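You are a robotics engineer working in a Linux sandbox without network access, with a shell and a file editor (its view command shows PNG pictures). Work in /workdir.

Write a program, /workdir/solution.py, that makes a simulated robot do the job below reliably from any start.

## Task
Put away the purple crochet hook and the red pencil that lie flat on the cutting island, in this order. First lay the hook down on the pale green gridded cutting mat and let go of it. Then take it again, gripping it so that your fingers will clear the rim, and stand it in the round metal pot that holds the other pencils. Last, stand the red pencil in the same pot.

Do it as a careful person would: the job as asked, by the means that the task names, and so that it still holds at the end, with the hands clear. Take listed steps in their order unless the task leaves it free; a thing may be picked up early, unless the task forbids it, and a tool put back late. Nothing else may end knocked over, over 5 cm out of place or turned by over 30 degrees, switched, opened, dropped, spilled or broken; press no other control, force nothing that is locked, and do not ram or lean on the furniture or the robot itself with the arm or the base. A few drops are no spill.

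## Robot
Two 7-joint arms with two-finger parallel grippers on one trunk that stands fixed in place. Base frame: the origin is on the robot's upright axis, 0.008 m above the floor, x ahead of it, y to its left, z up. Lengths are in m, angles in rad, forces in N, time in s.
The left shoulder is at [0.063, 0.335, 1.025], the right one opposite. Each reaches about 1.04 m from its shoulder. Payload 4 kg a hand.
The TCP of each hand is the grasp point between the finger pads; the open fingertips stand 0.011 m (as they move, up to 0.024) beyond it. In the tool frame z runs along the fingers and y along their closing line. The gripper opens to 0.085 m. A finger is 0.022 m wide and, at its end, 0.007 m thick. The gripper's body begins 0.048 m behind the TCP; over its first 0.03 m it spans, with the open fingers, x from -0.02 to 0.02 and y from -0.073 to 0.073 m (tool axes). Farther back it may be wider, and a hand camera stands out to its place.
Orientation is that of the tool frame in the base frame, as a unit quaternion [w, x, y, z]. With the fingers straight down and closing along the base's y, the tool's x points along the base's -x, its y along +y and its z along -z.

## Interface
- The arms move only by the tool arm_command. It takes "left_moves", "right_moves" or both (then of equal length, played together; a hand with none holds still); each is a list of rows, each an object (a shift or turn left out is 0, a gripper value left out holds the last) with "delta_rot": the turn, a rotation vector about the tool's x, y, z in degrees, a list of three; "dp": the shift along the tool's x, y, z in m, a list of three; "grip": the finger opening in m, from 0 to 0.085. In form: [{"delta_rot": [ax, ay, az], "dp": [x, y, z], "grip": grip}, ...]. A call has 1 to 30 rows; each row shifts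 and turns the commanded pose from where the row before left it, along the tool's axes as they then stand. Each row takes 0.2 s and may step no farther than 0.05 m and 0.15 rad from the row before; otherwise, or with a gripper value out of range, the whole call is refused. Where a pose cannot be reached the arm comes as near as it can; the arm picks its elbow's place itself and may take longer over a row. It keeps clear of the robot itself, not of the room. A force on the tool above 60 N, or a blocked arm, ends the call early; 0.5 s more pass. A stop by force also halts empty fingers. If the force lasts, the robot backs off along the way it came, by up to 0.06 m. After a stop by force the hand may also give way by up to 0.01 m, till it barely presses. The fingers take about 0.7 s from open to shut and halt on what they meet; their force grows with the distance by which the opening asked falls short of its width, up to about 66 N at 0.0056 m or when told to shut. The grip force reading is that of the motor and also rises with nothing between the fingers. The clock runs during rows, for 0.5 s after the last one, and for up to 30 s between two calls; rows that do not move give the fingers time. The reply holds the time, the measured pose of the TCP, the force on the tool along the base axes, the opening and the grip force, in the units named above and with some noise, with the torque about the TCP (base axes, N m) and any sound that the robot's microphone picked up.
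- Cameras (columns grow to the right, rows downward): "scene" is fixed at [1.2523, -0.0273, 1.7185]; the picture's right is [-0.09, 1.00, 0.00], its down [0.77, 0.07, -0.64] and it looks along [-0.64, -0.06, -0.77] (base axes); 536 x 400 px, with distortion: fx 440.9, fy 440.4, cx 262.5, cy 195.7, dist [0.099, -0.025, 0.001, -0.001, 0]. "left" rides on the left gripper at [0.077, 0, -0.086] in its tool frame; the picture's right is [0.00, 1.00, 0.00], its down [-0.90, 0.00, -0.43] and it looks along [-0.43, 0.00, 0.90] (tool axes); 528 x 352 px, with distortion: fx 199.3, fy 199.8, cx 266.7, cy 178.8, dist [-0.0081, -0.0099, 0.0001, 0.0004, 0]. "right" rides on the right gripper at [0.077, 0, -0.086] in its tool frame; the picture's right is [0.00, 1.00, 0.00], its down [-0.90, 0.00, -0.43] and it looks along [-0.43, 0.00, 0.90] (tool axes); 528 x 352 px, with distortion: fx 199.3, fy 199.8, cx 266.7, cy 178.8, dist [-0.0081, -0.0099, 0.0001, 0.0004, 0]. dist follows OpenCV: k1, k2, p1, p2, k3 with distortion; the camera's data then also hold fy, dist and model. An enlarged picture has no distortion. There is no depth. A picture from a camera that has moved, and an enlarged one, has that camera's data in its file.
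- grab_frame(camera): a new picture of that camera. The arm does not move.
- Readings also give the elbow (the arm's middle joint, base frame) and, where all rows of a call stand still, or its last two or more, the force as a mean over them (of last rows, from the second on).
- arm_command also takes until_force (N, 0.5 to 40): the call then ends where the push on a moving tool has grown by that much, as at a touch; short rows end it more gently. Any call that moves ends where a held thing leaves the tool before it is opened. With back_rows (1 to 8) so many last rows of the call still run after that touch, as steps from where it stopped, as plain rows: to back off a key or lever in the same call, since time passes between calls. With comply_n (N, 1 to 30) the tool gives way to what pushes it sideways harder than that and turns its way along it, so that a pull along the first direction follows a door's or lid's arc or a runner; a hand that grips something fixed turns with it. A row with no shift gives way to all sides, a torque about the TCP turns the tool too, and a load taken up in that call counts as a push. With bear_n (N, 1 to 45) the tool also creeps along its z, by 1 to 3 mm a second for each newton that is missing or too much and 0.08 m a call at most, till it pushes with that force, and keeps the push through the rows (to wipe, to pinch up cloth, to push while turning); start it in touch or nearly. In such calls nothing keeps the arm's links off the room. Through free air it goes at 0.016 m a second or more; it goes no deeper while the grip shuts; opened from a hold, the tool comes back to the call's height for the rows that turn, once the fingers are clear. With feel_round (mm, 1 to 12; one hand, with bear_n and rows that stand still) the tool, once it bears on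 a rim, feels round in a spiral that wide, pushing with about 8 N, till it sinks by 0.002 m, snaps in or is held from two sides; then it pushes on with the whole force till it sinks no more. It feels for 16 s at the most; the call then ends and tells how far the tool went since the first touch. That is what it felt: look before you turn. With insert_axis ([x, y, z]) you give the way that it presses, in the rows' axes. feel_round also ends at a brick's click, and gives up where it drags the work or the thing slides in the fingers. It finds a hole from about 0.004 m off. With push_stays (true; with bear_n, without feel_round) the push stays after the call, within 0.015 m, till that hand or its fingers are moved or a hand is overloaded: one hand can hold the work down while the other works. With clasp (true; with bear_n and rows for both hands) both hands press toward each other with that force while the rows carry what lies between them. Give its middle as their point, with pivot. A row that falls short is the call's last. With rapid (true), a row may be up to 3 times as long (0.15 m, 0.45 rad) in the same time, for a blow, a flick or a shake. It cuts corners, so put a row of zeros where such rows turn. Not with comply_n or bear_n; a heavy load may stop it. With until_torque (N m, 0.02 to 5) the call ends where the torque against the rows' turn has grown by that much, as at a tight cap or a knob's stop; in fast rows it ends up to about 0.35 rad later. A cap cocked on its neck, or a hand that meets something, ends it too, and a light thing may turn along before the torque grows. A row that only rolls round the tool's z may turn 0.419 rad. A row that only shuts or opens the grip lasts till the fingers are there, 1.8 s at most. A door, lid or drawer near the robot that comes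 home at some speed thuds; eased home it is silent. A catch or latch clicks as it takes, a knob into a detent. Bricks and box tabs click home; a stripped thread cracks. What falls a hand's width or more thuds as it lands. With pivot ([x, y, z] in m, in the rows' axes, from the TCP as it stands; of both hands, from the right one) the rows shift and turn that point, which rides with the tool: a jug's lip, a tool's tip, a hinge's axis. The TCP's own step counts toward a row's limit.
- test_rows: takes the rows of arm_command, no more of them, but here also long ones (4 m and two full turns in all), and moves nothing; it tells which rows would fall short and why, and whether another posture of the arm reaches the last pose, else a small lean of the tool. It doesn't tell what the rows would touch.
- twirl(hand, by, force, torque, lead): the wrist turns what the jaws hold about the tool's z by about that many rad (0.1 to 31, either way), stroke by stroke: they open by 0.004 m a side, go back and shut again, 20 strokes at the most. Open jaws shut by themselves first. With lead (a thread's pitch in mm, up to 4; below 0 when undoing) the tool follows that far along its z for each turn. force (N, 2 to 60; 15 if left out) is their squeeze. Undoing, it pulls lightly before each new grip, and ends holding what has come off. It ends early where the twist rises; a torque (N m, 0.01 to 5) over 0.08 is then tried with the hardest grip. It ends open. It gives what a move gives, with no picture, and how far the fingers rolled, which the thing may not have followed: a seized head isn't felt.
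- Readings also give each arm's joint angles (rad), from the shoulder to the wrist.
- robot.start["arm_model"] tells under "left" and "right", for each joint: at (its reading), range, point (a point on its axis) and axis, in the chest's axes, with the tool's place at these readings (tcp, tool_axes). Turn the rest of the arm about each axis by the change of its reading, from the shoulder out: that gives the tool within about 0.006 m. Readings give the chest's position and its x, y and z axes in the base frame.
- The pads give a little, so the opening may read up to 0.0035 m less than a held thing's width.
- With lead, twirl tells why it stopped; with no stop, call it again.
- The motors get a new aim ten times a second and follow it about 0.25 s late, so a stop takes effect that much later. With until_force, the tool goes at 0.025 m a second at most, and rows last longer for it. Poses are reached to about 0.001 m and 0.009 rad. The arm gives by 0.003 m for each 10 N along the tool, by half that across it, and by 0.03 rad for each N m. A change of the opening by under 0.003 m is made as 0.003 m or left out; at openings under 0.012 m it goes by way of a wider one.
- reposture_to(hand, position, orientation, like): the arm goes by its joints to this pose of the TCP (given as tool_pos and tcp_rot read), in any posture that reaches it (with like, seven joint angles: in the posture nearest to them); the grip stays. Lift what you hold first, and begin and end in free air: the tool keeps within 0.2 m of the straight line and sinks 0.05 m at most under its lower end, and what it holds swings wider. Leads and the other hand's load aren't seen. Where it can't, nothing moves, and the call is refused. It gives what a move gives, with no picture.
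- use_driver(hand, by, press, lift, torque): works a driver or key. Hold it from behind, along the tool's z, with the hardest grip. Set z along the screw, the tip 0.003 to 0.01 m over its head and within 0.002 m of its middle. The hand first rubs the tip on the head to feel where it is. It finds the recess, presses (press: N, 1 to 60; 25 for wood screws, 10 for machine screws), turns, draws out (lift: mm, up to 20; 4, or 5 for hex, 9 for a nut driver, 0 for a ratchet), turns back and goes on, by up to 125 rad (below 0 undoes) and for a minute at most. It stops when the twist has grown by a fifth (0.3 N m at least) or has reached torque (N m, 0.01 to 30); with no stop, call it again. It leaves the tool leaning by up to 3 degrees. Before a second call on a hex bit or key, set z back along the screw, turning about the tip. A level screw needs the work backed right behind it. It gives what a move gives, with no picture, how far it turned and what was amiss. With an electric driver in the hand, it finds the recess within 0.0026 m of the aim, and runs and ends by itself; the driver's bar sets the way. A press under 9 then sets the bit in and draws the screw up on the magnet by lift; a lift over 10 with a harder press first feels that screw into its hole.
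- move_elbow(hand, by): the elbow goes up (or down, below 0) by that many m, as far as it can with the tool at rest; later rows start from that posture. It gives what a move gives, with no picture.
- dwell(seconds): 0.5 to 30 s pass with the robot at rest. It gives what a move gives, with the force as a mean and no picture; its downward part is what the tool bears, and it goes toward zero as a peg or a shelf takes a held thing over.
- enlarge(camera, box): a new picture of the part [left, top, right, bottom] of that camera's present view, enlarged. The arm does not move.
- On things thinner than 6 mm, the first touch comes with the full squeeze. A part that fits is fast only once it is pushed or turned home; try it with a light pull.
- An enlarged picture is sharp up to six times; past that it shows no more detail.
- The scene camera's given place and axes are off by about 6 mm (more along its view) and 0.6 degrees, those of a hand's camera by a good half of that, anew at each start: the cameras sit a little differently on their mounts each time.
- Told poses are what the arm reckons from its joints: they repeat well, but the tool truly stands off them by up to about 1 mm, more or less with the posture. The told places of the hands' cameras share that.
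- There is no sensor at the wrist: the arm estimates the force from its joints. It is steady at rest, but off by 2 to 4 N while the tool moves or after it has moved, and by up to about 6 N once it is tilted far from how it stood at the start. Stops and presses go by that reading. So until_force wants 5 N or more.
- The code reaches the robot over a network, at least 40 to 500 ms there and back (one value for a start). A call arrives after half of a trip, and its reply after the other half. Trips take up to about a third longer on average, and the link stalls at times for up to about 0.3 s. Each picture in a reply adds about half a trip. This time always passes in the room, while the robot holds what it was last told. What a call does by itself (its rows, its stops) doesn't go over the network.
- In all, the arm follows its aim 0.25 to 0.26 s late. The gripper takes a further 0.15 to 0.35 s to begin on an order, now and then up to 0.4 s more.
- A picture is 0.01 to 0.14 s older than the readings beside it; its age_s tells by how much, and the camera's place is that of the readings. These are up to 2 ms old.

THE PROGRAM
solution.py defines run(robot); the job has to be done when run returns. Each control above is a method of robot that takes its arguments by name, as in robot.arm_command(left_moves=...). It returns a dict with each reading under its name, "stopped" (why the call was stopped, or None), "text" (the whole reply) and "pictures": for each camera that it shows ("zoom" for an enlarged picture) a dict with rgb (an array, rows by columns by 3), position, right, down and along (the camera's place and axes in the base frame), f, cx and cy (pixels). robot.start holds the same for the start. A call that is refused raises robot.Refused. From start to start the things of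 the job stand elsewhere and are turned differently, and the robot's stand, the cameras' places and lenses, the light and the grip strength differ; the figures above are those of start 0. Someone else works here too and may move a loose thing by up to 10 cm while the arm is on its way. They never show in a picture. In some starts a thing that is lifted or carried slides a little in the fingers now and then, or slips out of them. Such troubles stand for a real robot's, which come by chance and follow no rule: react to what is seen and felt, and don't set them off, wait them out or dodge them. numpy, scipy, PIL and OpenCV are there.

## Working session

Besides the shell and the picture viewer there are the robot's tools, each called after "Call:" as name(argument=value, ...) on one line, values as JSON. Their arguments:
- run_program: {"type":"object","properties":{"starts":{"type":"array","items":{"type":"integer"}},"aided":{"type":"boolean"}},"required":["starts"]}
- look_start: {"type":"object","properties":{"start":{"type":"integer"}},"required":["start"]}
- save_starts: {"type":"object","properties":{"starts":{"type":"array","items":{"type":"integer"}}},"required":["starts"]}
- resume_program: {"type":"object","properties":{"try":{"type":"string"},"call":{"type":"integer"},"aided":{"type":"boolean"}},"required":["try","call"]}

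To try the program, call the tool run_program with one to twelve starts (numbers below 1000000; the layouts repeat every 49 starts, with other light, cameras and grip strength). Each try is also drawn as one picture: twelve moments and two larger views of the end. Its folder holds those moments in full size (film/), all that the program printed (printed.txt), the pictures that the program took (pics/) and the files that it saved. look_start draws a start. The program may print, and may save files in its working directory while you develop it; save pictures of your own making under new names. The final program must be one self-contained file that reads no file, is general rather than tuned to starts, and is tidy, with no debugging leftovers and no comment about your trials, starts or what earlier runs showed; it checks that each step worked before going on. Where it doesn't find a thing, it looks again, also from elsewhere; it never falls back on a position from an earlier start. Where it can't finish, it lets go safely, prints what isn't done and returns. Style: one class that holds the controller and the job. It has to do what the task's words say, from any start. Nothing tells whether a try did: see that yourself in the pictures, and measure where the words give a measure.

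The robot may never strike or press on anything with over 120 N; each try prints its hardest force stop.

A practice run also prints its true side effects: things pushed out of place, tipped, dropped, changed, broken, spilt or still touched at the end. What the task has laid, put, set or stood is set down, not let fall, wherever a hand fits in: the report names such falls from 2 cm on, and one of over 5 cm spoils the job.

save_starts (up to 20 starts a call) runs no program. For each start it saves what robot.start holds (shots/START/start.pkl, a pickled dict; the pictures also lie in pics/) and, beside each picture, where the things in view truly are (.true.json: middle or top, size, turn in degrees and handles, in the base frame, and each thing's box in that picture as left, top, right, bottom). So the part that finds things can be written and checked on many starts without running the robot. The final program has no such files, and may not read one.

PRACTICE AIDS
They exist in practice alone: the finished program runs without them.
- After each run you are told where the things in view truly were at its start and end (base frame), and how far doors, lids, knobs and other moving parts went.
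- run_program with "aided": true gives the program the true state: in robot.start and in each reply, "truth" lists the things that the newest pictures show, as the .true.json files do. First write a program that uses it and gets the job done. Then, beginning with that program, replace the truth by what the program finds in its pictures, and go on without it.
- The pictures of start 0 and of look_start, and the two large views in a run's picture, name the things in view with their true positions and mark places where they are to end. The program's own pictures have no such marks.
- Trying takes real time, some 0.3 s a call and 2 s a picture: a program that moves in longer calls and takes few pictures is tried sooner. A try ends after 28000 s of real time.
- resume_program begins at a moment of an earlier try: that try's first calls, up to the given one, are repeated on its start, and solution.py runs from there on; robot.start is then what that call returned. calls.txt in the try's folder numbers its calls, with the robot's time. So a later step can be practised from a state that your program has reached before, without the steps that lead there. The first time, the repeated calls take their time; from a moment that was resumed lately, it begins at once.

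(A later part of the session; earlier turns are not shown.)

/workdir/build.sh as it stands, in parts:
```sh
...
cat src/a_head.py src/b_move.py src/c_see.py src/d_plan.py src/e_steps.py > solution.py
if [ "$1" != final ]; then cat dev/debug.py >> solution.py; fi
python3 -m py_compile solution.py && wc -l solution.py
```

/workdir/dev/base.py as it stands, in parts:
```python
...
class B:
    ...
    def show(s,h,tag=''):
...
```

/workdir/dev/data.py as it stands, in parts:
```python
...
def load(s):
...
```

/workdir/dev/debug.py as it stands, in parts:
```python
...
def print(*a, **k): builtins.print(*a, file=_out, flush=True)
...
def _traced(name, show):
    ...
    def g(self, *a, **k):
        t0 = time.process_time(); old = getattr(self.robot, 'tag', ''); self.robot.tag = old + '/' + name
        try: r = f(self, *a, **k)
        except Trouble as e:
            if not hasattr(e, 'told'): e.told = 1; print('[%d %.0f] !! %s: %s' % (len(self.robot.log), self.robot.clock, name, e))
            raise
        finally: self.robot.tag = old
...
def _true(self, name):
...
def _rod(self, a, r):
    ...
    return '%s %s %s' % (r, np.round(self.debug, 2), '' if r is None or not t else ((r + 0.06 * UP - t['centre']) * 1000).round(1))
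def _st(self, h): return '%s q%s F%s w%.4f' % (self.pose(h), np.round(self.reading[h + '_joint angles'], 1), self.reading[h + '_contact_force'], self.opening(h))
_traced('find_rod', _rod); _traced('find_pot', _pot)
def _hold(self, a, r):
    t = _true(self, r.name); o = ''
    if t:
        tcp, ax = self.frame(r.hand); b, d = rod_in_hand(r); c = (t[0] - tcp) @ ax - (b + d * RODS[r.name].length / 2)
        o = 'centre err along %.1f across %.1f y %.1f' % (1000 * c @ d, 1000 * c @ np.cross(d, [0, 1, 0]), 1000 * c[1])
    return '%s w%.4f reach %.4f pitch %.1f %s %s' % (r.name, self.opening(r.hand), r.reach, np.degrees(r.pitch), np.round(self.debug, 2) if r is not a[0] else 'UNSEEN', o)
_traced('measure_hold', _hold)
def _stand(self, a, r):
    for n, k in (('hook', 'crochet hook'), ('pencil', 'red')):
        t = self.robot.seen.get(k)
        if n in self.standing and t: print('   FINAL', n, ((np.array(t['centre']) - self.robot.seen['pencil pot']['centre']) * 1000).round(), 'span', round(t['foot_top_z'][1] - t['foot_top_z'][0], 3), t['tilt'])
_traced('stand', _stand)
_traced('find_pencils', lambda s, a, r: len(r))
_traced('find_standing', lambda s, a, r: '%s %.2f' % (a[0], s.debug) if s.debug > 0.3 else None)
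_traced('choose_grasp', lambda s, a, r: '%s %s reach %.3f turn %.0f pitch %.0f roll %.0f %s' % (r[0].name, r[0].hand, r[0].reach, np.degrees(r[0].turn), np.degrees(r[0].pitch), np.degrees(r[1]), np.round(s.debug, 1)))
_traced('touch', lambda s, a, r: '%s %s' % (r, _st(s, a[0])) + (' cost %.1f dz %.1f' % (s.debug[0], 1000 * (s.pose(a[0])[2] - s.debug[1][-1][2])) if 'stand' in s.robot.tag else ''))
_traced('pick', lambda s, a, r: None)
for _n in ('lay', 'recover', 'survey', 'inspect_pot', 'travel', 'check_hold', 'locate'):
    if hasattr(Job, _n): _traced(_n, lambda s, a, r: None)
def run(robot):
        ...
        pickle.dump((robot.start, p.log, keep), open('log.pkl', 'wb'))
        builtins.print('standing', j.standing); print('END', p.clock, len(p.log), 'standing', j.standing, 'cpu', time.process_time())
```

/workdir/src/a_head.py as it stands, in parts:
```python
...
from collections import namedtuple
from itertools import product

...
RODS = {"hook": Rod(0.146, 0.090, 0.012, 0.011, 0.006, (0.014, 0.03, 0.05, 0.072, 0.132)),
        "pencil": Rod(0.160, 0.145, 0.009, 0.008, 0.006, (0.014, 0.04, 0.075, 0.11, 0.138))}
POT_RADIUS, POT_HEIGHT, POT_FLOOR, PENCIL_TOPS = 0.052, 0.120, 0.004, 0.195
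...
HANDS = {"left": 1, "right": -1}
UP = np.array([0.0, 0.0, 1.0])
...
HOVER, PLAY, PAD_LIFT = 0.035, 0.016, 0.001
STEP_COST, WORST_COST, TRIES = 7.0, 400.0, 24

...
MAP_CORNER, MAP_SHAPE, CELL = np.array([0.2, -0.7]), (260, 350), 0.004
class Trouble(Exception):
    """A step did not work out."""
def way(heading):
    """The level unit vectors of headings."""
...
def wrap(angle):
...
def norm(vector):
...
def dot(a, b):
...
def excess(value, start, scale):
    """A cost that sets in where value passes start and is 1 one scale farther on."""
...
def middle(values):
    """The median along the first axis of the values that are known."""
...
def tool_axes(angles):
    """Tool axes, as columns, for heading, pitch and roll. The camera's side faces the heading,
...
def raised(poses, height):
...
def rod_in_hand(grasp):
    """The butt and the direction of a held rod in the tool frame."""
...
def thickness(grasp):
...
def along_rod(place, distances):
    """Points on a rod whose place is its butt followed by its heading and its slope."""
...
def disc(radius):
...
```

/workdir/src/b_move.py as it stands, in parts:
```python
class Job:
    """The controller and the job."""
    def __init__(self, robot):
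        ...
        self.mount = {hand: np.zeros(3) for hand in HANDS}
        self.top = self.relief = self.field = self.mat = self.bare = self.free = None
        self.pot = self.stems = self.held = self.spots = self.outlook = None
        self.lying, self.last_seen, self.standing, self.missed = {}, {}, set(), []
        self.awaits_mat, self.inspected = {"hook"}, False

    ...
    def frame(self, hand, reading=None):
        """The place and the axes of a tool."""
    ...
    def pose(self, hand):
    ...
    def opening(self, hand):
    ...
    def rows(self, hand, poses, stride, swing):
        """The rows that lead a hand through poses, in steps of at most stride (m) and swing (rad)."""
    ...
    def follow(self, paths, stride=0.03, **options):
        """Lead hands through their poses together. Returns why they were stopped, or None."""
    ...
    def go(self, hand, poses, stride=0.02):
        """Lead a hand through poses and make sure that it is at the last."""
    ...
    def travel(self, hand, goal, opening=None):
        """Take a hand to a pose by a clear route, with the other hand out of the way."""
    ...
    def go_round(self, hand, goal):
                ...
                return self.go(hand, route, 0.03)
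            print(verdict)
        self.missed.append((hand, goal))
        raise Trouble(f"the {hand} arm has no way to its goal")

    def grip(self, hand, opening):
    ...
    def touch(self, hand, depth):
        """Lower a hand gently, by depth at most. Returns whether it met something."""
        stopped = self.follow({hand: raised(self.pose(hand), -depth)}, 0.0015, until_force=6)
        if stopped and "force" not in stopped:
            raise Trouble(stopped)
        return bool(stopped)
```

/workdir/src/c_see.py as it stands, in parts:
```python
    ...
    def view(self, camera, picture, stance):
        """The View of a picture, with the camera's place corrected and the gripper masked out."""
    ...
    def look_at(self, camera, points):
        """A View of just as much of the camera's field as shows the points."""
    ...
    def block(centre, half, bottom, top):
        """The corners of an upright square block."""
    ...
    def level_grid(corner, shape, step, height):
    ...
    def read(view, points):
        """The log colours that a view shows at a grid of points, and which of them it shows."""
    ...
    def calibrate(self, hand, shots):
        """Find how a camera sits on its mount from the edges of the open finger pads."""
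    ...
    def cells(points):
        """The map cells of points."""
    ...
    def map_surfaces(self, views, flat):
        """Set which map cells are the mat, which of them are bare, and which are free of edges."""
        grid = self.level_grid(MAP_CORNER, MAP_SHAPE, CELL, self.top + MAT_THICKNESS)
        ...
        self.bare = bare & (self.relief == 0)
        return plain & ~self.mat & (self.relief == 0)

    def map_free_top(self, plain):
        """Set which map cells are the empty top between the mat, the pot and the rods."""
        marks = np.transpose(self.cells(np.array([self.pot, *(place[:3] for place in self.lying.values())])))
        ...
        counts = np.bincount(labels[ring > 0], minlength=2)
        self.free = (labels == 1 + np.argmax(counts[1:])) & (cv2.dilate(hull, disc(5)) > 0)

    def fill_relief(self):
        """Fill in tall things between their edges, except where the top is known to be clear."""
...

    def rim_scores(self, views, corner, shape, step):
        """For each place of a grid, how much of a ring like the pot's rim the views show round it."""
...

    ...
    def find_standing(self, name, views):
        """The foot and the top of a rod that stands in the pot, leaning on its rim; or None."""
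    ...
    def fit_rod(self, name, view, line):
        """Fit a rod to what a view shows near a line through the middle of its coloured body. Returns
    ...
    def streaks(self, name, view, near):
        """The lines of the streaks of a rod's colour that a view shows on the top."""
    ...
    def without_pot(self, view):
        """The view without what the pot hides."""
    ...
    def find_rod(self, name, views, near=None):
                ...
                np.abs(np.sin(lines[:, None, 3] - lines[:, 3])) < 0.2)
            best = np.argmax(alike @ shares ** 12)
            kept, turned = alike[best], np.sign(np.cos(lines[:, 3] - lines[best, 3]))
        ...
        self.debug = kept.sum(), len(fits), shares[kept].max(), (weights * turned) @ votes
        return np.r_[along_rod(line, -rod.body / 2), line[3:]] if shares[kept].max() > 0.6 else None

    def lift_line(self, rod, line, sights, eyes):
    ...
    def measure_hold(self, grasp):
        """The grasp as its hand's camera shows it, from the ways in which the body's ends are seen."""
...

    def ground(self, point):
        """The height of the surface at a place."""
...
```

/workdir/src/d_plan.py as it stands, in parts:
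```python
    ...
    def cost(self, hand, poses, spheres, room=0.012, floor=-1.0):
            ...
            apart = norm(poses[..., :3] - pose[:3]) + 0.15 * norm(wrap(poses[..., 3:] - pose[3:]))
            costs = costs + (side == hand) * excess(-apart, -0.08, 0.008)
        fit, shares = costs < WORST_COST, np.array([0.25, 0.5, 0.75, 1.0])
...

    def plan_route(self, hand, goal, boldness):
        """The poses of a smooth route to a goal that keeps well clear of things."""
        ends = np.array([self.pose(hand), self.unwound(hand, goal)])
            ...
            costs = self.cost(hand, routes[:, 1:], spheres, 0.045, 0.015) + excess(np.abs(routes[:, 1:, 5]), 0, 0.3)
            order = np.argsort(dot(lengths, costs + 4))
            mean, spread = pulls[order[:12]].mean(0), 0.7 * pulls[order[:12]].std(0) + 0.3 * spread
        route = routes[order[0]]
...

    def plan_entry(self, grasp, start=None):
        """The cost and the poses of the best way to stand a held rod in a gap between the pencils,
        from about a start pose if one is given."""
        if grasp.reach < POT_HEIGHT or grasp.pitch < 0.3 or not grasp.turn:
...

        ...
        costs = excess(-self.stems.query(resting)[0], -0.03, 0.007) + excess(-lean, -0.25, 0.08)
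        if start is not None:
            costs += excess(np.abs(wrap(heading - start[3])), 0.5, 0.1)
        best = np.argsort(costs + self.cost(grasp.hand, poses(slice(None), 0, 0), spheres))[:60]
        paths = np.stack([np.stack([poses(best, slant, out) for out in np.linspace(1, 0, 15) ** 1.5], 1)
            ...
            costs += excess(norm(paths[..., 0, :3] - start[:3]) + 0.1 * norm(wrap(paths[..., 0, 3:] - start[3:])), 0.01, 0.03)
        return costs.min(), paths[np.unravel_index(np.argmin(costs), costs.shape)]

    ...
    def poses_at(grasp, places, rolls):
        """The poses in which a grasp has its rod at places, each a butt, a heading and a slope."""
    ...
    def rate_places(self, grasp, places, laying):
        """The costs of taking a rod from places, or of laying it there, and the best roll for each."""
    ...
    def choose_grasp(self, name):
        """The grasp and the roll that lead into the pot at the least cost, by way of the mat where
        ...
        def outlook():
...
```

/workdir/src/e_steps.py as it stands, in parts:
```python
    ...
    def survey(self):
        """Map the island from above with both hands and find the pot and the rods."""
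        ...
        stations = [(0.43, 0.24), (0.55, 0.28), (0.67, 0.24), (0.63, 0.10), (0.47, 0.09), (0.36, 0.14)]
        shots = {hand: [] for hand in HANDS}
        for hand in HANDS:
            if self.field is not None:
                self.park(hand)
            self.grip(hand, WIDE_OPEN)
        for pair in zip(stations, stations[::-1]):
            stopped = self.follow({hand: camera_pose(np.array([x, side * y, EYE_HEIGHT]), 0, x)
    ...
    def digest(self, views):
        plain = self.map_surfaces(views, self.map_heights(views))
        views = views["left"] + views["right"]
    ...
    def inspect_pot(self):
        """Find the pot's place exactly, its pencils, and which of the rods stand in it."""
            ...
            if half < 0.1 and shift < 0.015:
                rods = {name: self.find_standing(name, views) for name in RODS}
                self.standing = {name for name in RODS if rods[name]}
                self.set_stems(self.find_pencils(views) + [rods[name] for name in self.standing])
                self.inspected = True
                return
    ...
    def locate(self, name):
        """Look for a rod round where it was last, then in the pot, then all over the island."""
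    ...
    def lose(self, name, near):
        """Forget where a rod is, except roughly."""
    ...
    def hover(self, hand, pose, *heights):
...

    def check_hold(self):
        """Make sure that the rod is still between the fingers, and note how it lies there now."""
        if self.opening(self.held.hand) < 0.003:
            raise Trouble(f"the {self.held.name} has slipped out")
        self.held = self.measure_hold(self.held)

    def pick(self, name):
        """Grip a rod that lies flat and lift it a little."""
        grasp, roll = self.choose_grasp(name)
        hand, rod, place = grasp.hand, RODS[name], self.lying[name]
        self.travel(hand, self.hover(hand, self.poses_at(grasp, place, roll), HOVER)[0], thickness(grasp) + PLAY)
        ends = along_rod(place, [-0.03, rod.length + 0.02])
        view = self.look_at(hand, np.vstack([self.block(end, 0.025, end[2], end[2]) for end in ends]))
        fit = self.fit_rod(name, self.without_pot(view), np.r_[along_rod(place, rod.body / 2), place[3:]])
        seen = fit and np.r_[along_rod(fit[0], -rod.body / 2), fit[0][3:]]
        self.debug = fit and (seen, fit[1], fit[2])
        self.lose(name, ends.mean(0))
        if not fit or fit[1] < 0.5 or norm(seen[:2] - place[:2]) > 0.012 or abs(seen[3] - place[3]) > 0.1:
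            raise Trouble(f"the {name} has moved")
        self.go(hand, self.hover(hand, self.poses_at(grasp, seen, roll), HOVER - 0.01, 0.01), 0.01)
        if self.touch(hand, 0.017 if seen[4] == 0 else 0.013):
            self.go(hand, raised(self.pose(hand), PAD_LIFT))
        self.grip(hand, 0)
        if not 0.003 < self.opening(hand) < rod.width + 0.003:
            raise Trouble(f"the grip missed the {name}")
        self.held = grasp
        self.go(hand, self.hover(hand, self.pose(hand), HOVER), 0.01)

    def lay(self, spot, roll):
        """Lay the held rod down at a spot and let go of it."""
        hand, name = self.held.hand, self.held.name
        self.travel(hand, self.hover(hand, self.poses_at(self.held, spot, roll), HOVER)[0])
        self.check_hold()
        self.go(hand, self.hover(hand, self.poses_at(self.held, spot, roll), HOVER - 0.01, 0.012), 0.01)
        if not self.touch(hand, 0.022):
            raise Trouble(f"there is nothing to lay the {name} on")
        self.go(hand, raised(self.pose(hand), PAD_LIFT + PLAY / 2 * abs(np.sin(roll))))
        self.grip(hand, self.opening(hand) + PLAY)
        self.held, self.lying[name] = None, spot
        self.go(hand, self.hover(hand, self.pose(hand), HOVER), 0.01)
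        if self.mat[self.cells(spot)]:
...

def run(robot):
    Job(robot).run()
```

View /workdir/view/a.png

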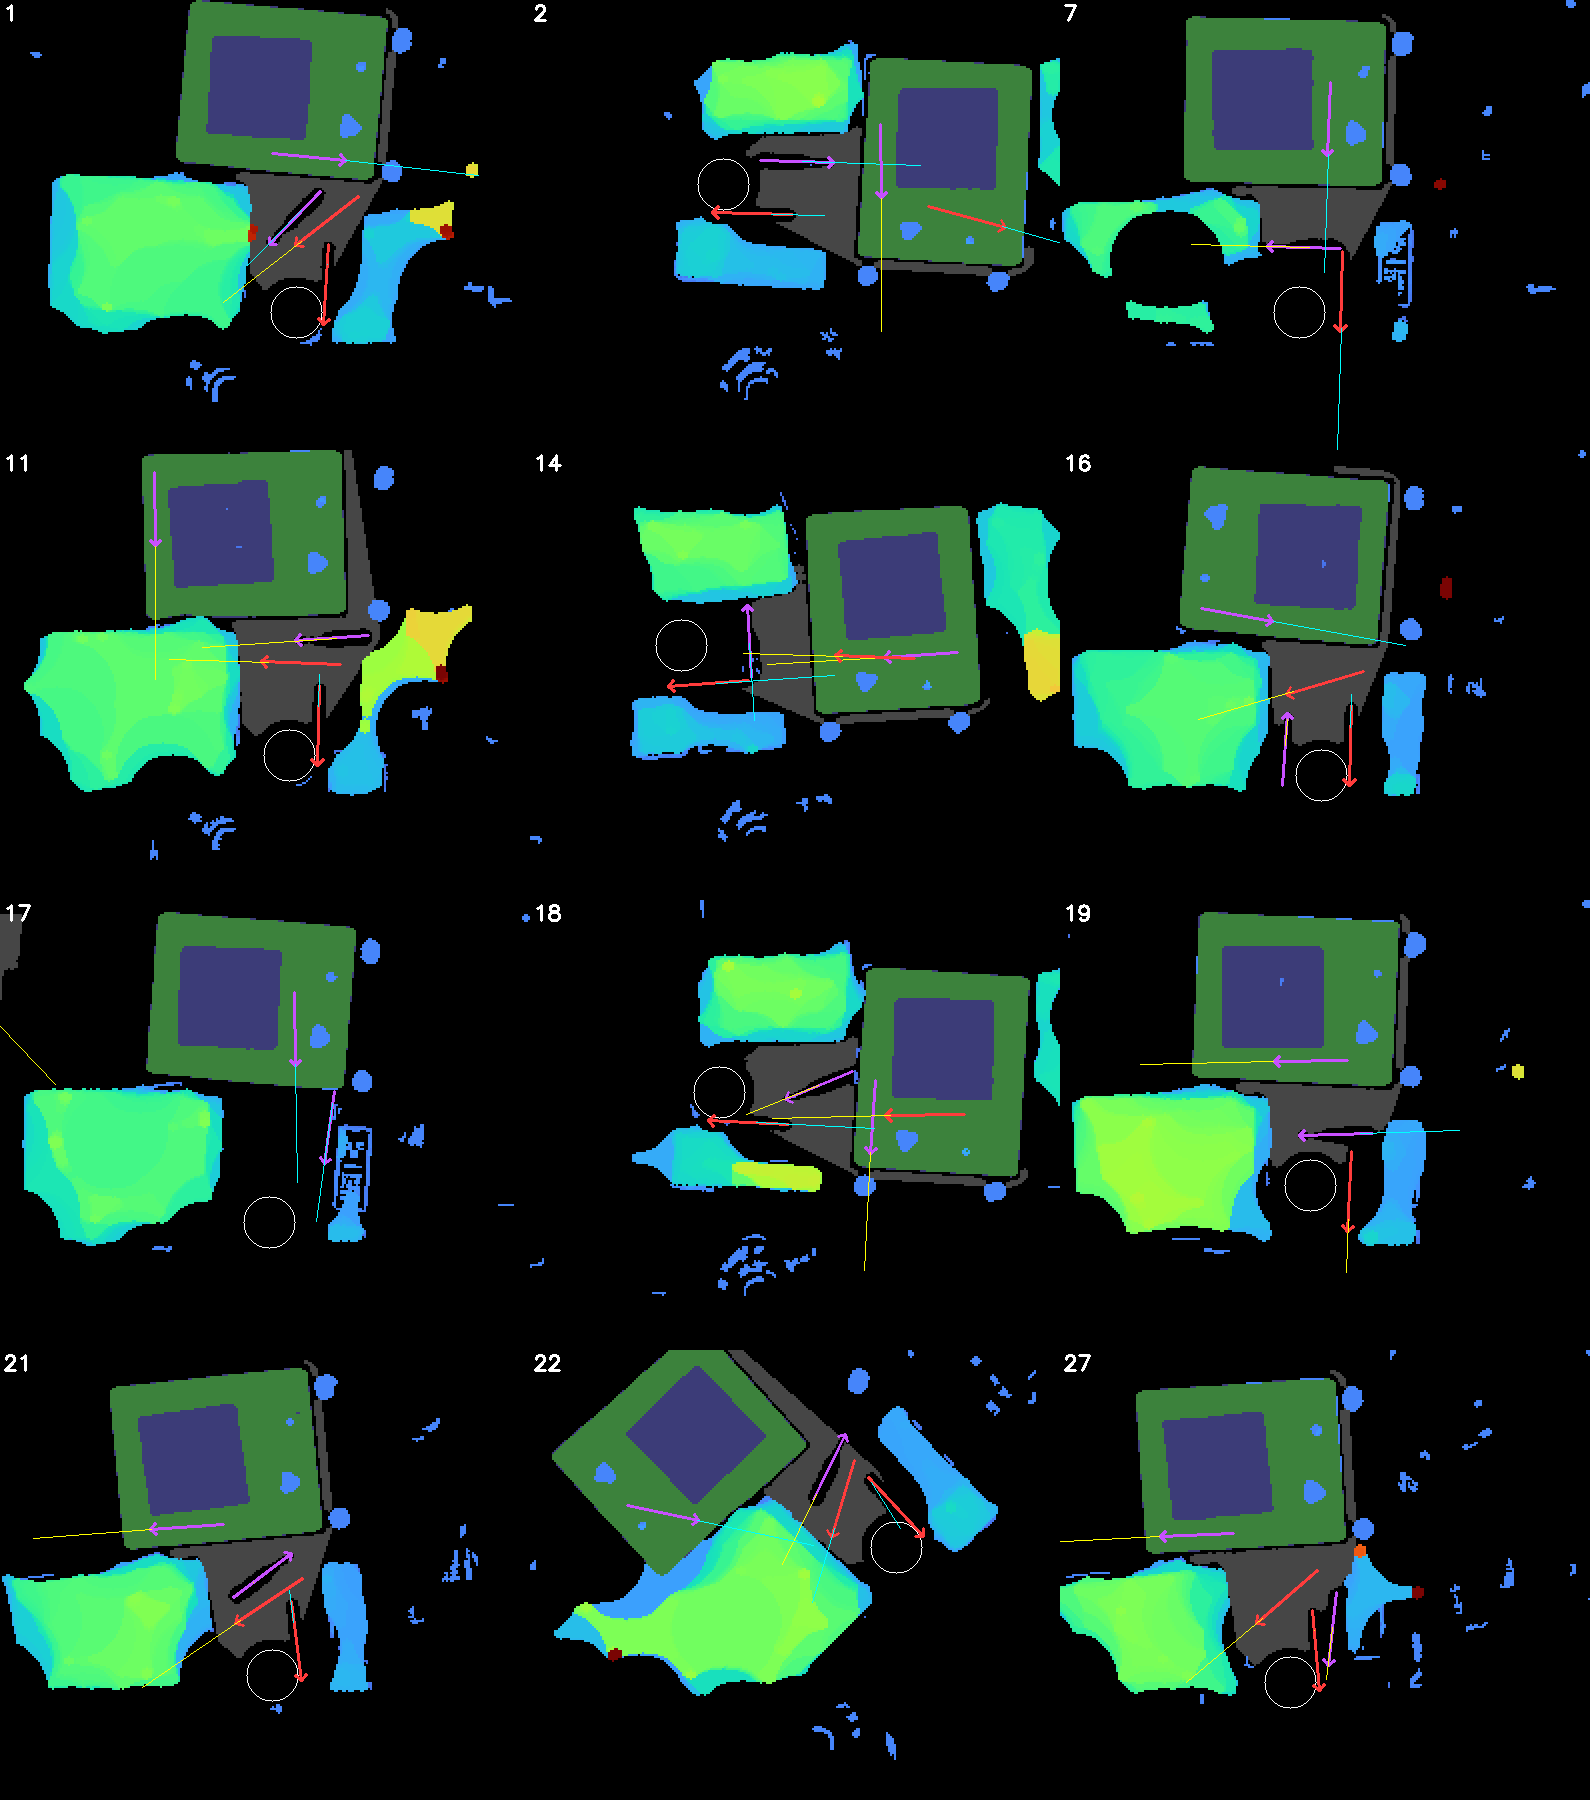

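```bash
cd /workdir && ls runs | tail -3 && grep -n "fill_relief\|ELBOW_SWIVELS\|measure_hold" src/*.py && cat dev/off.py | head -30
```

```text
010_start22
010_start7
011_start2
src/a_head.py:35:ELBOW_SWIVELS = np.radians([0, -50, 45, 90])[:, None]
src/c_see.py:217:    def fill_relief(self):
src/c_see.py:421:    def measure_hold(self, grasp):
src/d_plan.py:48:        forearms = ((along * unit - span)[..., None, :] + np.cos(ELBOW_SWIVELS) * np.cross(unit, left)[..., None, :]
src/d_plan.py:49:                    + HANDS[hand] * np.sin(ELBOW_SWIVELS) * left[..., None, :])
src/d_plan.py:62:        radii = np.r_[spheres[:, 3], np.repeat(0.05 + 0.015 * shares, len(ELBOW_SWIVELS))]
src/e_steps.py:40:        self.fill_relief()
src/e_steps.py:114:        self.held = self.measure_hold(self.held)
import sys,time; sys.path.insert(0,'dev')
from data import *
import cv2
np.set_printoptions(precision=4,suppress=True,linewidth=200)
```

```bash
cd /workdir && cat > dev/common.py <<'E'
from off import *
from base import pose
exec(''.join(open('src/'+f).read() for f in ('a_head.py','b_move.py','c_see.py','d_plan.py','e_steps.py')))
class R: pass
def setup(s):
    L,T=load(s); r=R(); r.start=L[0][1]; j=Job(r); V={}
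    def sh(tag,h): return [(r['pictures']['zoom'],(*pose(r['state'],h),r['state'][h+'_grip_width'])) for n,r in L if r.get('tag')==(tag,h)]
    try: j.mount=pickle.load(open(f'dev/m{s}.pkl','rb'))
    except Exception:
        for h in HANDS: j.calibrate(h,sh('survey',h))
        pickle.dump(j.mount,open(f'dev/m{s}.pkl','wb'))
    for h in HANDS: V[h]=[j.view(h,*x) for x in sh('survey',h)]
    def mh(v):
        flat,j.top,j.relief=pickle.load(open(f'dev/h{s}.pkl','rb')); return flat
    j.map_heights=mh
    return j,V,T,sh
E
cat > dev/t10.py <<'E'
from common import *
j,V,T,sh=setup(17); j.digest(V); views=[j.without_pot(v) for v in V['left']+V['right']]; rows=[]
print(T['pencil'])
for i,v in enumerate(views):
    for line in j.streaks('pencil',v,None):
        f=j.fit_rod('pencil',v,line)
        print(i,line[:4],f and (f[0][:4],round(f[1],2),round(float(f[2]),2)))
        l=f[0] if f else line
        im,ok=j.read(v,along_rod(l,np.arange(-.13,.13,.0005))[None]+np.arange(-.02,.02,.0005)[:,None,None]*way(l[3]+np.pi/2))
        im=np.ascontiguousarray(np.clip((np.exp(im)-8)*(0.4+0.6*ok[...,None]),0,255).astype(np.uint8)[...,::-1]); cv2.putText(im,str(i),(2,14),0,.5,(0,255,255)); rows.append(im)
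while len(rows)%2: rows.append(rows[0]*0)
cv2.imwrite('view/a.png',np.vstack([np.hstack(rows[i:i+2]) for i in range(0,len(rows),2)]))
E
python3 dev/t10.py
```

```text
(array([ 0.51 , -0.084,  0.928]), np.float64(-3.193952531149623))
0 [ 0.2915 -0.1148  0.9289 -3.0958] None
0 [ 0.3324 -0.0211  0.9289  2.2986] (array([0.3037, 0.013 , 0.9289, 2.2716]), np.float64(0.34), -0.08)
0 [ 0.558  -0.0821  0.9289  3.0782] (array([ 0.5166, -0.0791,  0.9289,  3.0785]), np.float64(0.42), 0.06)
1 [ 0.5459 -0.0805  0.9289  3.0843] (array([ 0.518 , -0.0783,  0.9289,  3.0898]), np.float64(0.61), 0.06)
1 [ 0.9739  0.6406  0.9289 -2.3976] (array([ 0.9805,  0.6474,  0.9289, -2.3791]), np.float64(1.0), 0.27)
2 [1.1118 0.6828 0.9289 0.8255] None
3 [1.0635 0.572  0.9289 0.8542] None
3 [1.1052 0.6203 0.9289 0.8561] None
4 [ 0.319  -0.0356  0.9289  2.815 ] (array([ 0.277 , -0.0225,  0.9289,  2.8416]), np.float64(0.42), 0.0)
4 [ 0.5619 -0.0836  0.9289  3.0738] (array([ 0.518 , -0.0806,  0.9289,  3.0741]), np.float64(0.39), 0.09)
5 [ 0.3227 -0.0666  0.9289  2.5579] (array([ 0.2874, -0.0429,  0.9289,  2.5452]), np.float64(0.4), 0.04)
5 [ 0.3137 -0.1716  0.9289 -2.8513] (array([ 0.2787, -0.1838,  0.9289, -2.8089]), np.float64(0.32), 0.02)
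5 [ 0.5161 -0.0796  0.9289  3.0866] (array([ 0.5166, -0.0796,  0.9289,  3.0874]), np.float64(0.97), 0.1)
6 [ 0.558  -0.0819  0.9289  3.0832] (array([ 0.5151, -0.0797,  0.9289,  3.0893]), np.float64(0.41), 0.08)
8 [ 0.5479 -0.0807  0.9289  3.0807] (array([ 0.5154, -0.079 ,  0.9289,  3.0856]), np.float64(0.54), 0.06)
9 [ 0.2445 -0.104   0.9289  0.9657] (array([ 0.2442, -0.1038,  0.9289,  0.9774]), np.float64(0.21), 0.0)
9 [ 0.5205 -0.0798  0.9289  3.093 ] (array([ 0.5155, -0.0794,  0.9289,  3.0857]), np.float64(0.89), 0.07)
```

View /workdir/view/a.png

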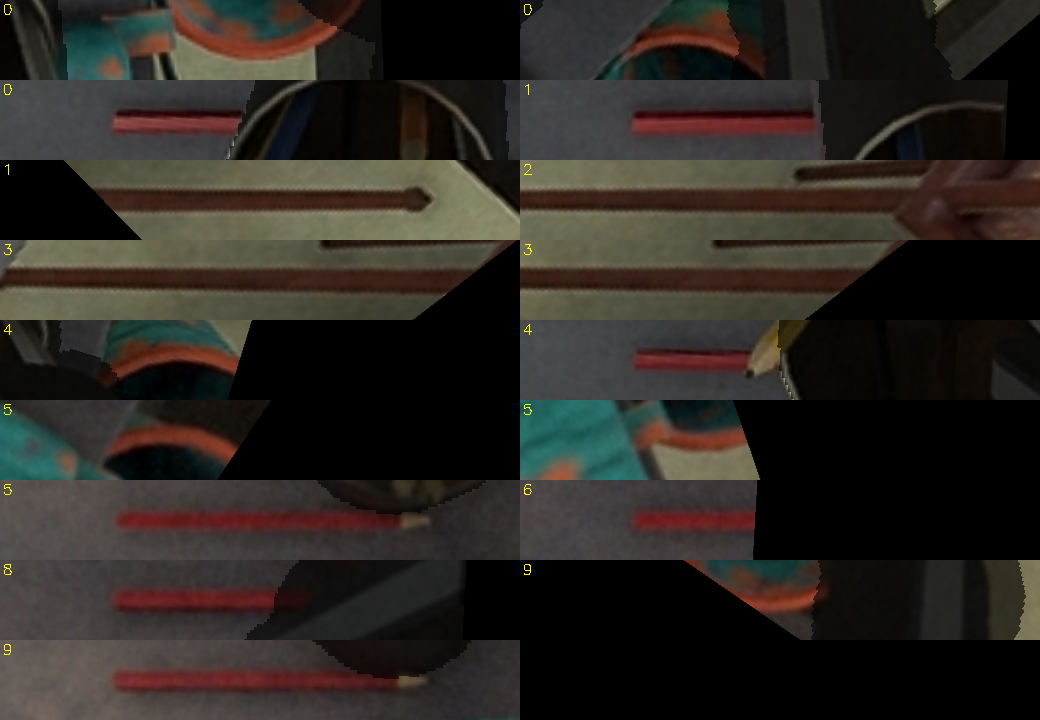

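```bash
cd /workdir && cat > dev/sub.py <<'E'
def sub(f,a,b):
    f='/workdir/src/'+f; s=open(f).read(); assert s.count(a)==1,(f,a,s.count(a)); open(f,'w').write(s.replace(a,b))
def between(f,a,b,new):
    f='/workdir/src/'+f; s=open(f).read(); assert s.count(a)==1,(f,a,s.count(a)); i=s.index(a); k=s.index(b,i+1); open(f,'w').write(s[:i]+new+s[k:])
E
python3 - <<'E'
import sys; sys.path.insert(0,'dev')
from sub import *
sub('c_see.py','best = np.argmax(alike @ shares ** 12)','best = np.argmax(alike @ shares + 0.1 * shares)')
sub('c_see.py','''        return np.r_[along_rod(line, -rod.body / 2), line[3:]] if shares[kept].max() > 0.6 else None
''','''        sure = kept.sum() > 1 and shares[kept].max() > 0.6
        return np.r_[along_rod(line, -rod.body / 2), line[3:]] if sure else None
''')
sub('c_see.py','''        """Set which map cells are the mat, which of them are bare, and which are free of edges."""''',
'''        """Set which map cells are the mat and which of them are bare. Returns the colours of all
        cells and which of the others are free of edges."""''')
sub('c_see.py','return plain & ~self.mat & (self.relief == 0)','return mosaic, plain & ~self.mat & (self.relief == 0)')
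between('c_see.py','    def fill_relief(self):','    def rim_scores(','''    def tidy_relief(self, mosaic):
        """Drop tall specks, and fill in tall things between their edges wherever the top doesn't show."""
        for least in (0.1, 0.06):
            support = cv2.filter2D((self.relief > least - 0.02).astype(np.float32), -1, disc(8))
            self.relief[(self.relief > least) & (support < 16)] = 0
        tall = np.where(self.relief > 0.025, self.relief, 0).astype(np.float32)
        filled = cv2.dilate(cv2.morphologyEx(tall, cv2.MORPH_CLOSE, disc(40)), disc(8))
        clear = np.zeros(MAP_SHAPE, bool)
        for name, place in self.lying.items():
            clear[self.cells(along_rod(place, np.arange(0, RODS[name].length, CELL / 2)))] = True
        clear = ndimage.binary_dilation(clear, disc(4)) | self.mat | self.free
        clear |= np.abs(mosaic - middle(mosaic[self.free])).max(2) < 0.25
        clear |= norm(self.level_grid(MAP_CORNER, MAP_SHAPE, CELL, self.top) - self.pot) < POT_RADIUS + 0.03
        self.relief = np.maximum(self.relief, filled * ndimage.binary_opening(~clear, disc(3)))

''')
sub('e_steps.py','        plain = self.map_surfaces(','        mosaic, plain = self.map_surfaces(')
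sub('e_steps.py','self.fill_relief()','self.tidy_relief(mosaic)')
E
cat > dev/t11.py <<'E'
from common import *
ims=[]
for s in STARTS:
    j,V,T,sh=setup(s); j.digest(V)
    print(s,{n:np.round(1000*(along_rod(p,RODS[n].length/2)-T[n][0])) for n,p in j.lying.items()},end='; ')
    im=np.zeros((*MAP_SHAPE,3),np.uint8); im[j.free]=(70,70,70); im[j.mat]=(120,60,60); im[j.bare]=(60,130,60)
    H=j.relief; c=cv2.applyColorMap(np.clip(H/0.12*255,0,255).astype(np.uint8),cv2.COLORMAP_TURBO); im[H>0]=c[H>0]
    px=lambda q:(int((q[1]-MAP_CORNER[1])/CELL),int((q[0]-MAP_CORNER[0])/CELL))
    cv2.circle(im,px(j.pot),13,(255,255,255))
    for n,p in j.lying.items(): cv2.line(im,px(p),px(along_rod(p,RODS[n].length)),(255,80,200),1)
    ims.append(im[::-1,::-1][30:,30:-20].copy()); cv2.putText(ims[-1],str(s),(3,14),0,0.5,(255,255,255),1)
cv2.imwrite('view/a.png',np.vstack([np.hstack(ims[i:i+4]) for i in range(0,len(ims),4)]))
E
time python3 dev/t11.py
```

```text
1 {'pencil': array([-1.,  1.,  1.]), 'hook': array([-2.,  1.,  1.])}; 2 {'pencil': array([-0., -0., -1.]), 'hook': array([ 1.,  1., -1.])}; 7 {'pencil': array([4., 1., 3.]), 'hook': array([1., 2., 2.])}; 11 {'pencil': array([ 3.,  1., -1.]), 'hook': array([ 1.,  2., -2.])}; 14 {'pencil': array([ 2., -2., -2.]), 'hook': array([ 2.,  0., -2.])}; 16 {'pencil': array([ 2., -1., -2.]), 'hook': array([ 3., -3., -2.])}; 17 {'pencil': array([-1.,  5.,  1.]), 'hook': array([-3.,  5.,  1.])}; 18 {'pencil': array([ 1.,  0., -5.]), 'hook': array([ 1.,  1., -5.])}; 19 {'pencil': array([ 4.,  1., -3.]), 'hook': array([ 1.,  3., -3.])}; 21 {'pencil': array([3., 3., 0.]), 'hook': array([1., 1., 1.])}; 22 {'pencil': array([-3.,  3., -1.]), 'hook': array([-1.,  1., -1.])}; 27 {'pencil': array([ 2.,  2., -1.]), 'hook': array([-2.,  2., -2.])};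 
real	0m59.658s
user	0m51.938s
sys	0m3.816s
```

View /workdir/view/a.png

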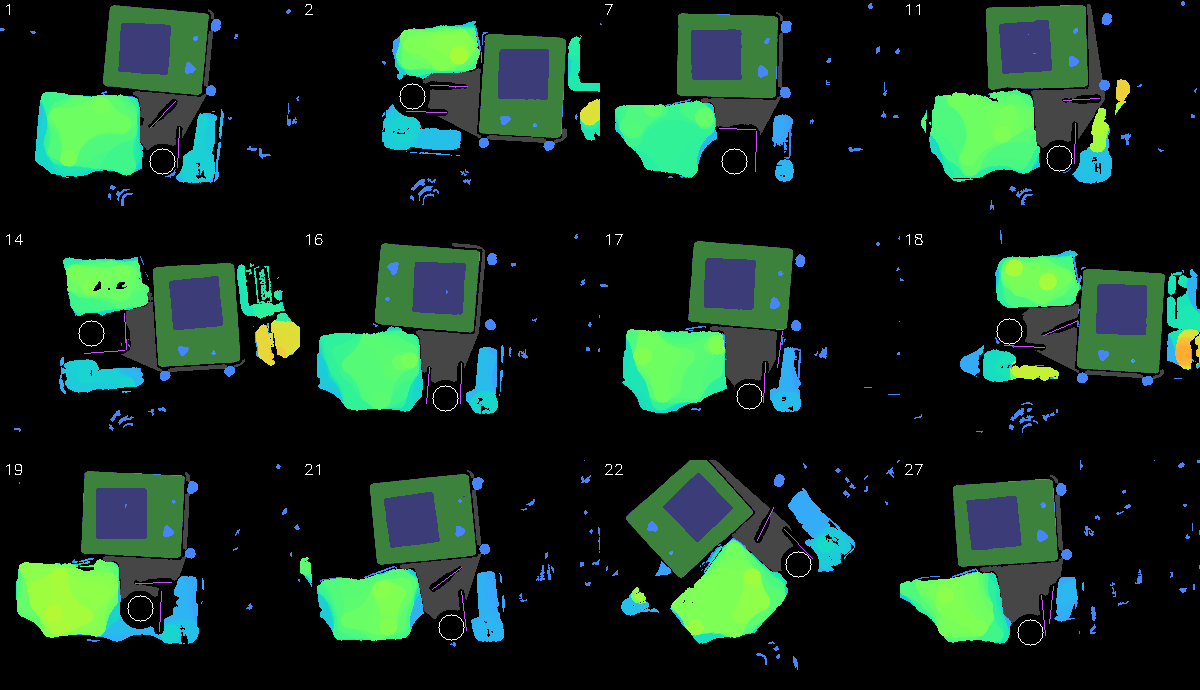

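```bash
cd /workdir && cp -r src src_v2 && python3 - <<'E'
import sys; sys.path.insert(0,'dev')
from sub import *
between('c_see.py','    def measure_hold(self, grasp):','    def ground(self, point):','')
sub('a_head.py','STEP_COST, WORST_COST, TRIES = 7.0, 400.0, 24','STEP_COST, WORST_COST, MOST_STEPS, MOST_TROUBLES = 7.0, 400.0, 70, 16')
sub('b_move.py','''        stopped = self.follow({hand: raised(self.pose(hand), -depth)}, 0.0015, until_force=6)
        if stopped and "force" not in stopped:
            raise Trouble(stopped)
        return bool(stopped)
''','''        goal = raised(self.pose(hand), -depth)
        stopped = self.follow({hand: goal}, 0.0015, until_force=6)
        if stopped and "force" not in stopped:
            raise Trouble(stopped)
        return bool(stopped) or self.pose(hand)[2] > goal[2] + 0.0025
''')
sub('b_move.py','self.bare = self.free = None','self.bare = self.free = self.astray = None')
sub('b_move.py','            print(verdict)\n','            self.debug = verdict\n')
sub('c_see.py','''        self.free = (labels == 1 + np.argmax(counts[1:])) & (cv2.dilate(hull, disc(5)) > 0)
''','''        self.free = (labels == 1 + np.argmax(counts[1:])) & (cv2.dilate(hull, disc(5)) > 0)
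        self.astray = ndimage.distance_transform_edt((hull == 0) | (self.relief > 0.025)) * CELL
''')
sub('c_see.py','''"""Set which map cells are the empty top between the mat, the pot and the rods."""''','''"""Set which map cells are the empty top between the mat, the pot and the rods, and how far
        each cell is from that part of the island."""''')
sub('d_plan.py','(side == hand) * excess(-apart, -0.08, 0.008)','(side == hand) * excess(-apart, -0.08, 0.02)')
sub('d_plan.py','''            order = np.argsort(dot(lengths, costs + 4))
''','''            if held:
                butt, axis = rod_in_hand(held)
                load = routes[:, 1:, :3] + tool_axes(routes[:, 1:, 3:]) @ (butt + 0.07 * axis)
                costs += excess(self.astray[self.cells(load)], 0, 0.02)
            order = np.argsort(dot(lengths, costs + 4))
''')
sub('d_plan.py','''"""The poses of a smooth route to a goal that keeps well clear of things."""''','''"""The poses of a smooth route to a goal that keeps well clear of things, and keeps a held
        rod over the open top in case it slips."""''')
sub('e_steps.py','''        shots = {hand: [] for hand in HANDS}
''','''        if self.field is not None:
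            stations = list(stations + self.random.uniform([-0.03, 0], [0.01, 0.06], (len(stations), 2)))
        shots = {hand: [] for hand in HANDS}
''')
sub('e_steps.py','''                rods = {name: self.find_standing(name, views) for name in RODS}
                self.standing = {name for name in RODS if rods[name]}
''','''                rods = {name: self.find_standing(name, views) for name in RODS
                        if not self.held or self.held.name != name}
                self.standing = {name for name in rods if rods[name]}
''')
between('e_steps.py','    def check_hold(self):','def run(robot):','''    def check_hold(self):
        if self.opening(self.held.hand) < 0.003:
            raise Trouble(f"the {self.held.name} has slipped out")

    def confirm(self, hand, name):
        """Make sure from a hovering hand that a rod lies about where it should, and note just where."""
        rod, place = RODS[name], self.lying[name]
        ends = along_rod(place, [-0.03, rod.length + 0.02])
        view = self.look_at(hand, np.vstack([self.block(end, 0.025, end[2], end[2]) for end in ends]))
        fit = self.fit_rod(name, self.without_pot(view), np.r_[along_rod(place, rod.body / 2), place[3:]])
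        seen = fit and np.r_[along_rod(fit[0], -rod.body / 2), fit[0][3:]]
        self.debug = fit and (seen, fit[1], fit[2])
        if not fit or fit[1] < 0.45 or norm(seen[:2] - place[:2]) > 0.012 or abs(seen[3] - place[3]) > 0.1:
            self.lose(name, ends.mean(0))
            raise Trouble(f"the {name} is not where it was expected")
        self.lying[name] = seen
        return seen

    def pick(self, name):
        """Grip a rod that lies flat and lift it a little."""
        grasp, roll = self.choose_grasp(name)
        hand, planned = grasp.hand, self.poses_at(grasp, self.lying[name], roll)
        self.travel(hand, self.hover(hand, planned, HOVER)[0], thickness(grasp) + PLAY)
        self.missed.append((hand, planned))
        place = self.confirm(hand, name)
        goal = self.poses_at(grasp, place, roll)
        self.lose(name, along_rod(place, RODS[name].length / 2))
        self.go(hand, self.hover(hand, goal, HOVER - 0.01, 0.011), 0.01)
        if self.touch(hand, 0.019 if place[4] == 0 else 0.014):
            self.go(hand, raised(self.pose(hand), PAD_LIFT))
        if self.pose(hand)[2] > goal[2] + 0.008:
            raise Trouble(f"something keeps the hand from the {name}")
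        self.grip(hand, 0)
        if not 0.003 < self.opening(hand) < RODS[name].width + 0.003:
            raise Trouble(f"the grip missed the {name}")
        self.held = grasp
        self.missed.pop()
        self.go(hand, self.hover(hand, self.pose(hand), HOVER), 0.01)

    def lay(self, spot, roll):
        """Lay the held rod down at a spot and let go of it."""
        hand, name, goal = self.held.hand, self.held.name, self.poses_at(self.held, spot, roll)
        self.travel(hand, self.hover(hand, goal, HOVER)[0])
        self.check_hold()
        self.go(hand, self.hover(hand, goal, HOVER - 0.01, 0.012), 0.01)
        if not self.touch(hand, 0.022):
            raise Trouble(f"there is nothing to lay the {name} on")
        self.go(hand, raised(self.pose(hand), PAD_LIFT + PLAY / 2 * abs(np.sin(roll))))
        self.grip(hand, self.opening(hand) + PLAY)
        self.held, self.lying[name] = None, spot
        self.laid.add(name)
        self.go(hand, self.hover(hand, self.pose(hand), HOVER), 0.01)
        self.confirm(hand, name)

    def stand(self, path):
        """Lead the held rod into the pot, set it down and let go of it."""
        hand, name = self.held.hand, self.held.name
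        self.travel(hand, path[0])
        self.check_hold()
        self.debug = 0, path
        self.go(hand, np.vstack([path[:-4], raised(path[-1], 0.018)]), 0.008)
        if not self.touch(hand, 0.027):
            raise Trouble(f"the {name} doesn't meet the pot's floor")
        self.grip(hand, self.opening(hand) + PLAY * 0.7)
        self.lose(name, self.pot)
        self.inspected = False
        self.go(hand, path[-3:5:-1], 0.008)

    def put_down(self, into_pot):
        """Take the held rod into the pot, or else to the spot from which it goes there best."""
        self.check_hold()
        cost, path = self.plan_entry(self.held) if into_pot else (np.inf, None)
        costs, rolls = self.rate_places(self.held, self.spots, True)
        best = np.argmin(costs + self.outlook)
        if cost < costs[best] + self.outlook[best]:
            self.stand(path)
        else:
            self.lay(self.spots[best], rolls[best])

    def recover(self):
        """After trouble, note a rod that was lost and take low hands up from the top or the pot."""
        if self.held and self.opening(self.held.hand) < 0.003:
            self.lose(self.held.name, self.pose(self.held.hand))
        for hand in HANDS:
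            pose = self.pose(hand)
            if not self.held and self.opening(hand) < 0.015:
                self.grip(hand, self.opening(hand) + PLAY)
            if self.pot is not None and norm(pose[:3] - self.pot - POT_HEIGHT * UP) < 0.075 and pose[2] > self.top + POT_HEIGHT:
                self.follow({hand: self.hover(hand, pose, 0.2 if self.held else 0.09)}, 0.01)
                self.inspected = False
            elif self.top and pose[2] < self.top + 0.05:
                self.follow({hand: self.hover(hand, pose, HOVER)}, 0.01)

    def advance(self, name):
        """Take the next step toward having a rod stand in the pot."""
        if self.pot is not None and not self.inspected:
            self.inspect_pot()
        elif self.held:
            self.put_down(self.inspected and self.held.name not in self.awaits_mat)
        elif self.pot is None:
            self.survey()
        elif name not in self.lying:
            self.locate(name)
        else:
            if name in self.laid and self.mat[self.cells(along_rod(self.lying[name], [0, RODS[name].length]))].all():
                self.awaits_mat.discard(name)
            self.pick(name)

    def attempt(self, step, *arguments):
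        """Take a step, and recover if it goes wrong. Returns whether it went well."""
        try:
            step(*arguments)
            return True
        except (Trouble, self.robot.Refused) as trouble:
            print(trouble)
            with suppress(Trouble, self.robot.Refused):
                self.recover()
            return False

    def withdraw(self):
        """Set down what is still held and take the hands clear."""
        for _ in range(3):
            if self.held:
                self.attempt(self.put_down, False)
        if self.held:
            self.attempt(self.touch, self.held.hand, self.pose(self.held.hand)[2] - self.top)
            self.grip(self.held.hand, self.opening(self.held.hand) + PLAY)
            self.held = None
            self.attempt(self.recover)
        if self.field is not None:
            for hand in HANDS:
                self.attempt(self.park, hand)

    def run(self):
        troubles = 0
        for _ in range(MOST_STEPS):
            left = [name for name in RODS if name not in self.standing]
            if not left or troubles == MOST_TROUBLES:
                break
            troubles += not self.attempt(self.advance, left[0])
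        self.withdraw()
        for name in self.awaits_mat:
            print(f"Not done: the {name} was not laid on the cutting mat.")
        for name in sorted(set(RODS) - self.standing):
            print(f"Not done: the {name} does not stand in the pot.")


''')
sub('a_head.py','from itertools import product','from contextlib import suppress\nfrom itertools import product')
sub('b_move.py','self.awaits_mat, self.inspected = {"hook"}, False','self.awaits_mat, self.laid, self.inspected = {"hook"}, set(), False')
sub('d_plan.py','''    def plan_entry(self, grasp, start=None):
        """The cost and the poses of the best way to stand a held rod in a gap between the pencils,
        from about a start pose if one is given."""''','''    def plan_entry(self, grasp):
        """The cost and the poses of the best way to stand a held rod, butt down, in a gap between the pencils."""''')
sub('d_plan.py','''        if start is not None:
            costs += excess(np.abs(wrap(heading - start[3])), 0.5, 0.1)
''','')
between('d_plan.py','        if start is not None:','        return costs.min(), paths','')
s=open('dev/debug.py').read()
i=s.index('def _hold'); k=s.index('def _stand')
s=s[:i]+'''def _hold(self, a, r):
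    g = self.held; t = _true(self, g.name); o = None
    if t:
        tcp, ax = self.frame(g.hand); b, d = rod_in_hand(g); c = (t[0] - tcp) @ ax - (b + d * RODS[g.name].length / 2)
        o = '%s w%.4f centre err al %.1f ac %.1f y %.1f' % (g.name, self.opening(g.hand), 1000 * c @ d, 1000 * c @ np.cross(d, [0, 1, 0]), 1000 * c[1])
    if 'stand' in self.robot.tag:
        self.robot.tag += '#scene'; self.look_at('scene', self.block(self.pot, 0.13, self.top + POT_HEIGHT, self.top + 0.33)); self.robot.log[-1][2]['job'] = (tuple(g), self.pot, self.frame(g.hand)); self.robot.tag = self.robot.tag[:-6]
    return o if 'stand' in self.robot.tag or 'lay' in self.robot.tag else None
_traced('check_hold', _hold)
def _conf(self, a, r):
    self.debug = self.debug[1:]; return _rod(self, a[1:], r)
_traced('confirm', _conf)
'''+s[k:]
s=s.replace("_traced('stand', _stand)","_traced('inspect_pot', _stand)").replace("for _n in ('lay', 'recover', 'survey', 'inspect_pot', 'travel', 'check_hold', 'locate')","for _n in ('lay', 'recover', 'survey', 'stand', 'travel', 'locate')")
s=s.replace("def _st(self, h): return '%s q%s F%s w%.4f' % (self.pose(h), np.round(self.reading[h + '_joint angles'], 1), self.reading[h + '_contact_force'], self.opening(h))","def _st(self, h): return '%s F%s' % (self.pose(h).round(3), self.reading[h + '_contact_force'])")
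s=s.replace("' cost %.1f dz %.1f' % (s.debug[0], 1000 * (s.pose(a[0])[2] - s.debug[1][-1][2]))","' dz %.1f' % (1000 * (s.pose(a[0])[2] - s.debug[1][-1][2]))")
s=s.replace("print('[%d %.0f] !! %s: %s' % (len(self.robot.log), self.robot.clock, name, e))","print('[%d %.0f] !! %s: %s' % (len(self.robot.log), self.robot.clock, self.robot.tag, e), str(getattr(self, 'debug', ''))[:200].replace('\\n', ' '))")
s=s.replace("builtins.print('standing', j.standing); ","")
open('dev/debug.py','w').write(s)
E
./build.sh && cat > dev/sum.sh <<'E'
#!/bin/bash
for d in runs/$1_*; do echo "== $d $(grep -c choose_grasp $d/dbg.txt) picks, $(grep END $d/dbg.txt | cut -c1-70)"; grep '!!\|MOVED\|Traceback\|Error\|Not done' $d/dbg.txt | cut -c1-${2:-200} | head -12; grep FINAL $d/dbg.txt | tail -2 | tr '\n' ' '; echo; done
E
chmod +x dev/sum.sh; python3 -m pyflakes solution.py 2>&1 | head
```

```text
1267 solution.py
python3.13: No module named pyflakes
```

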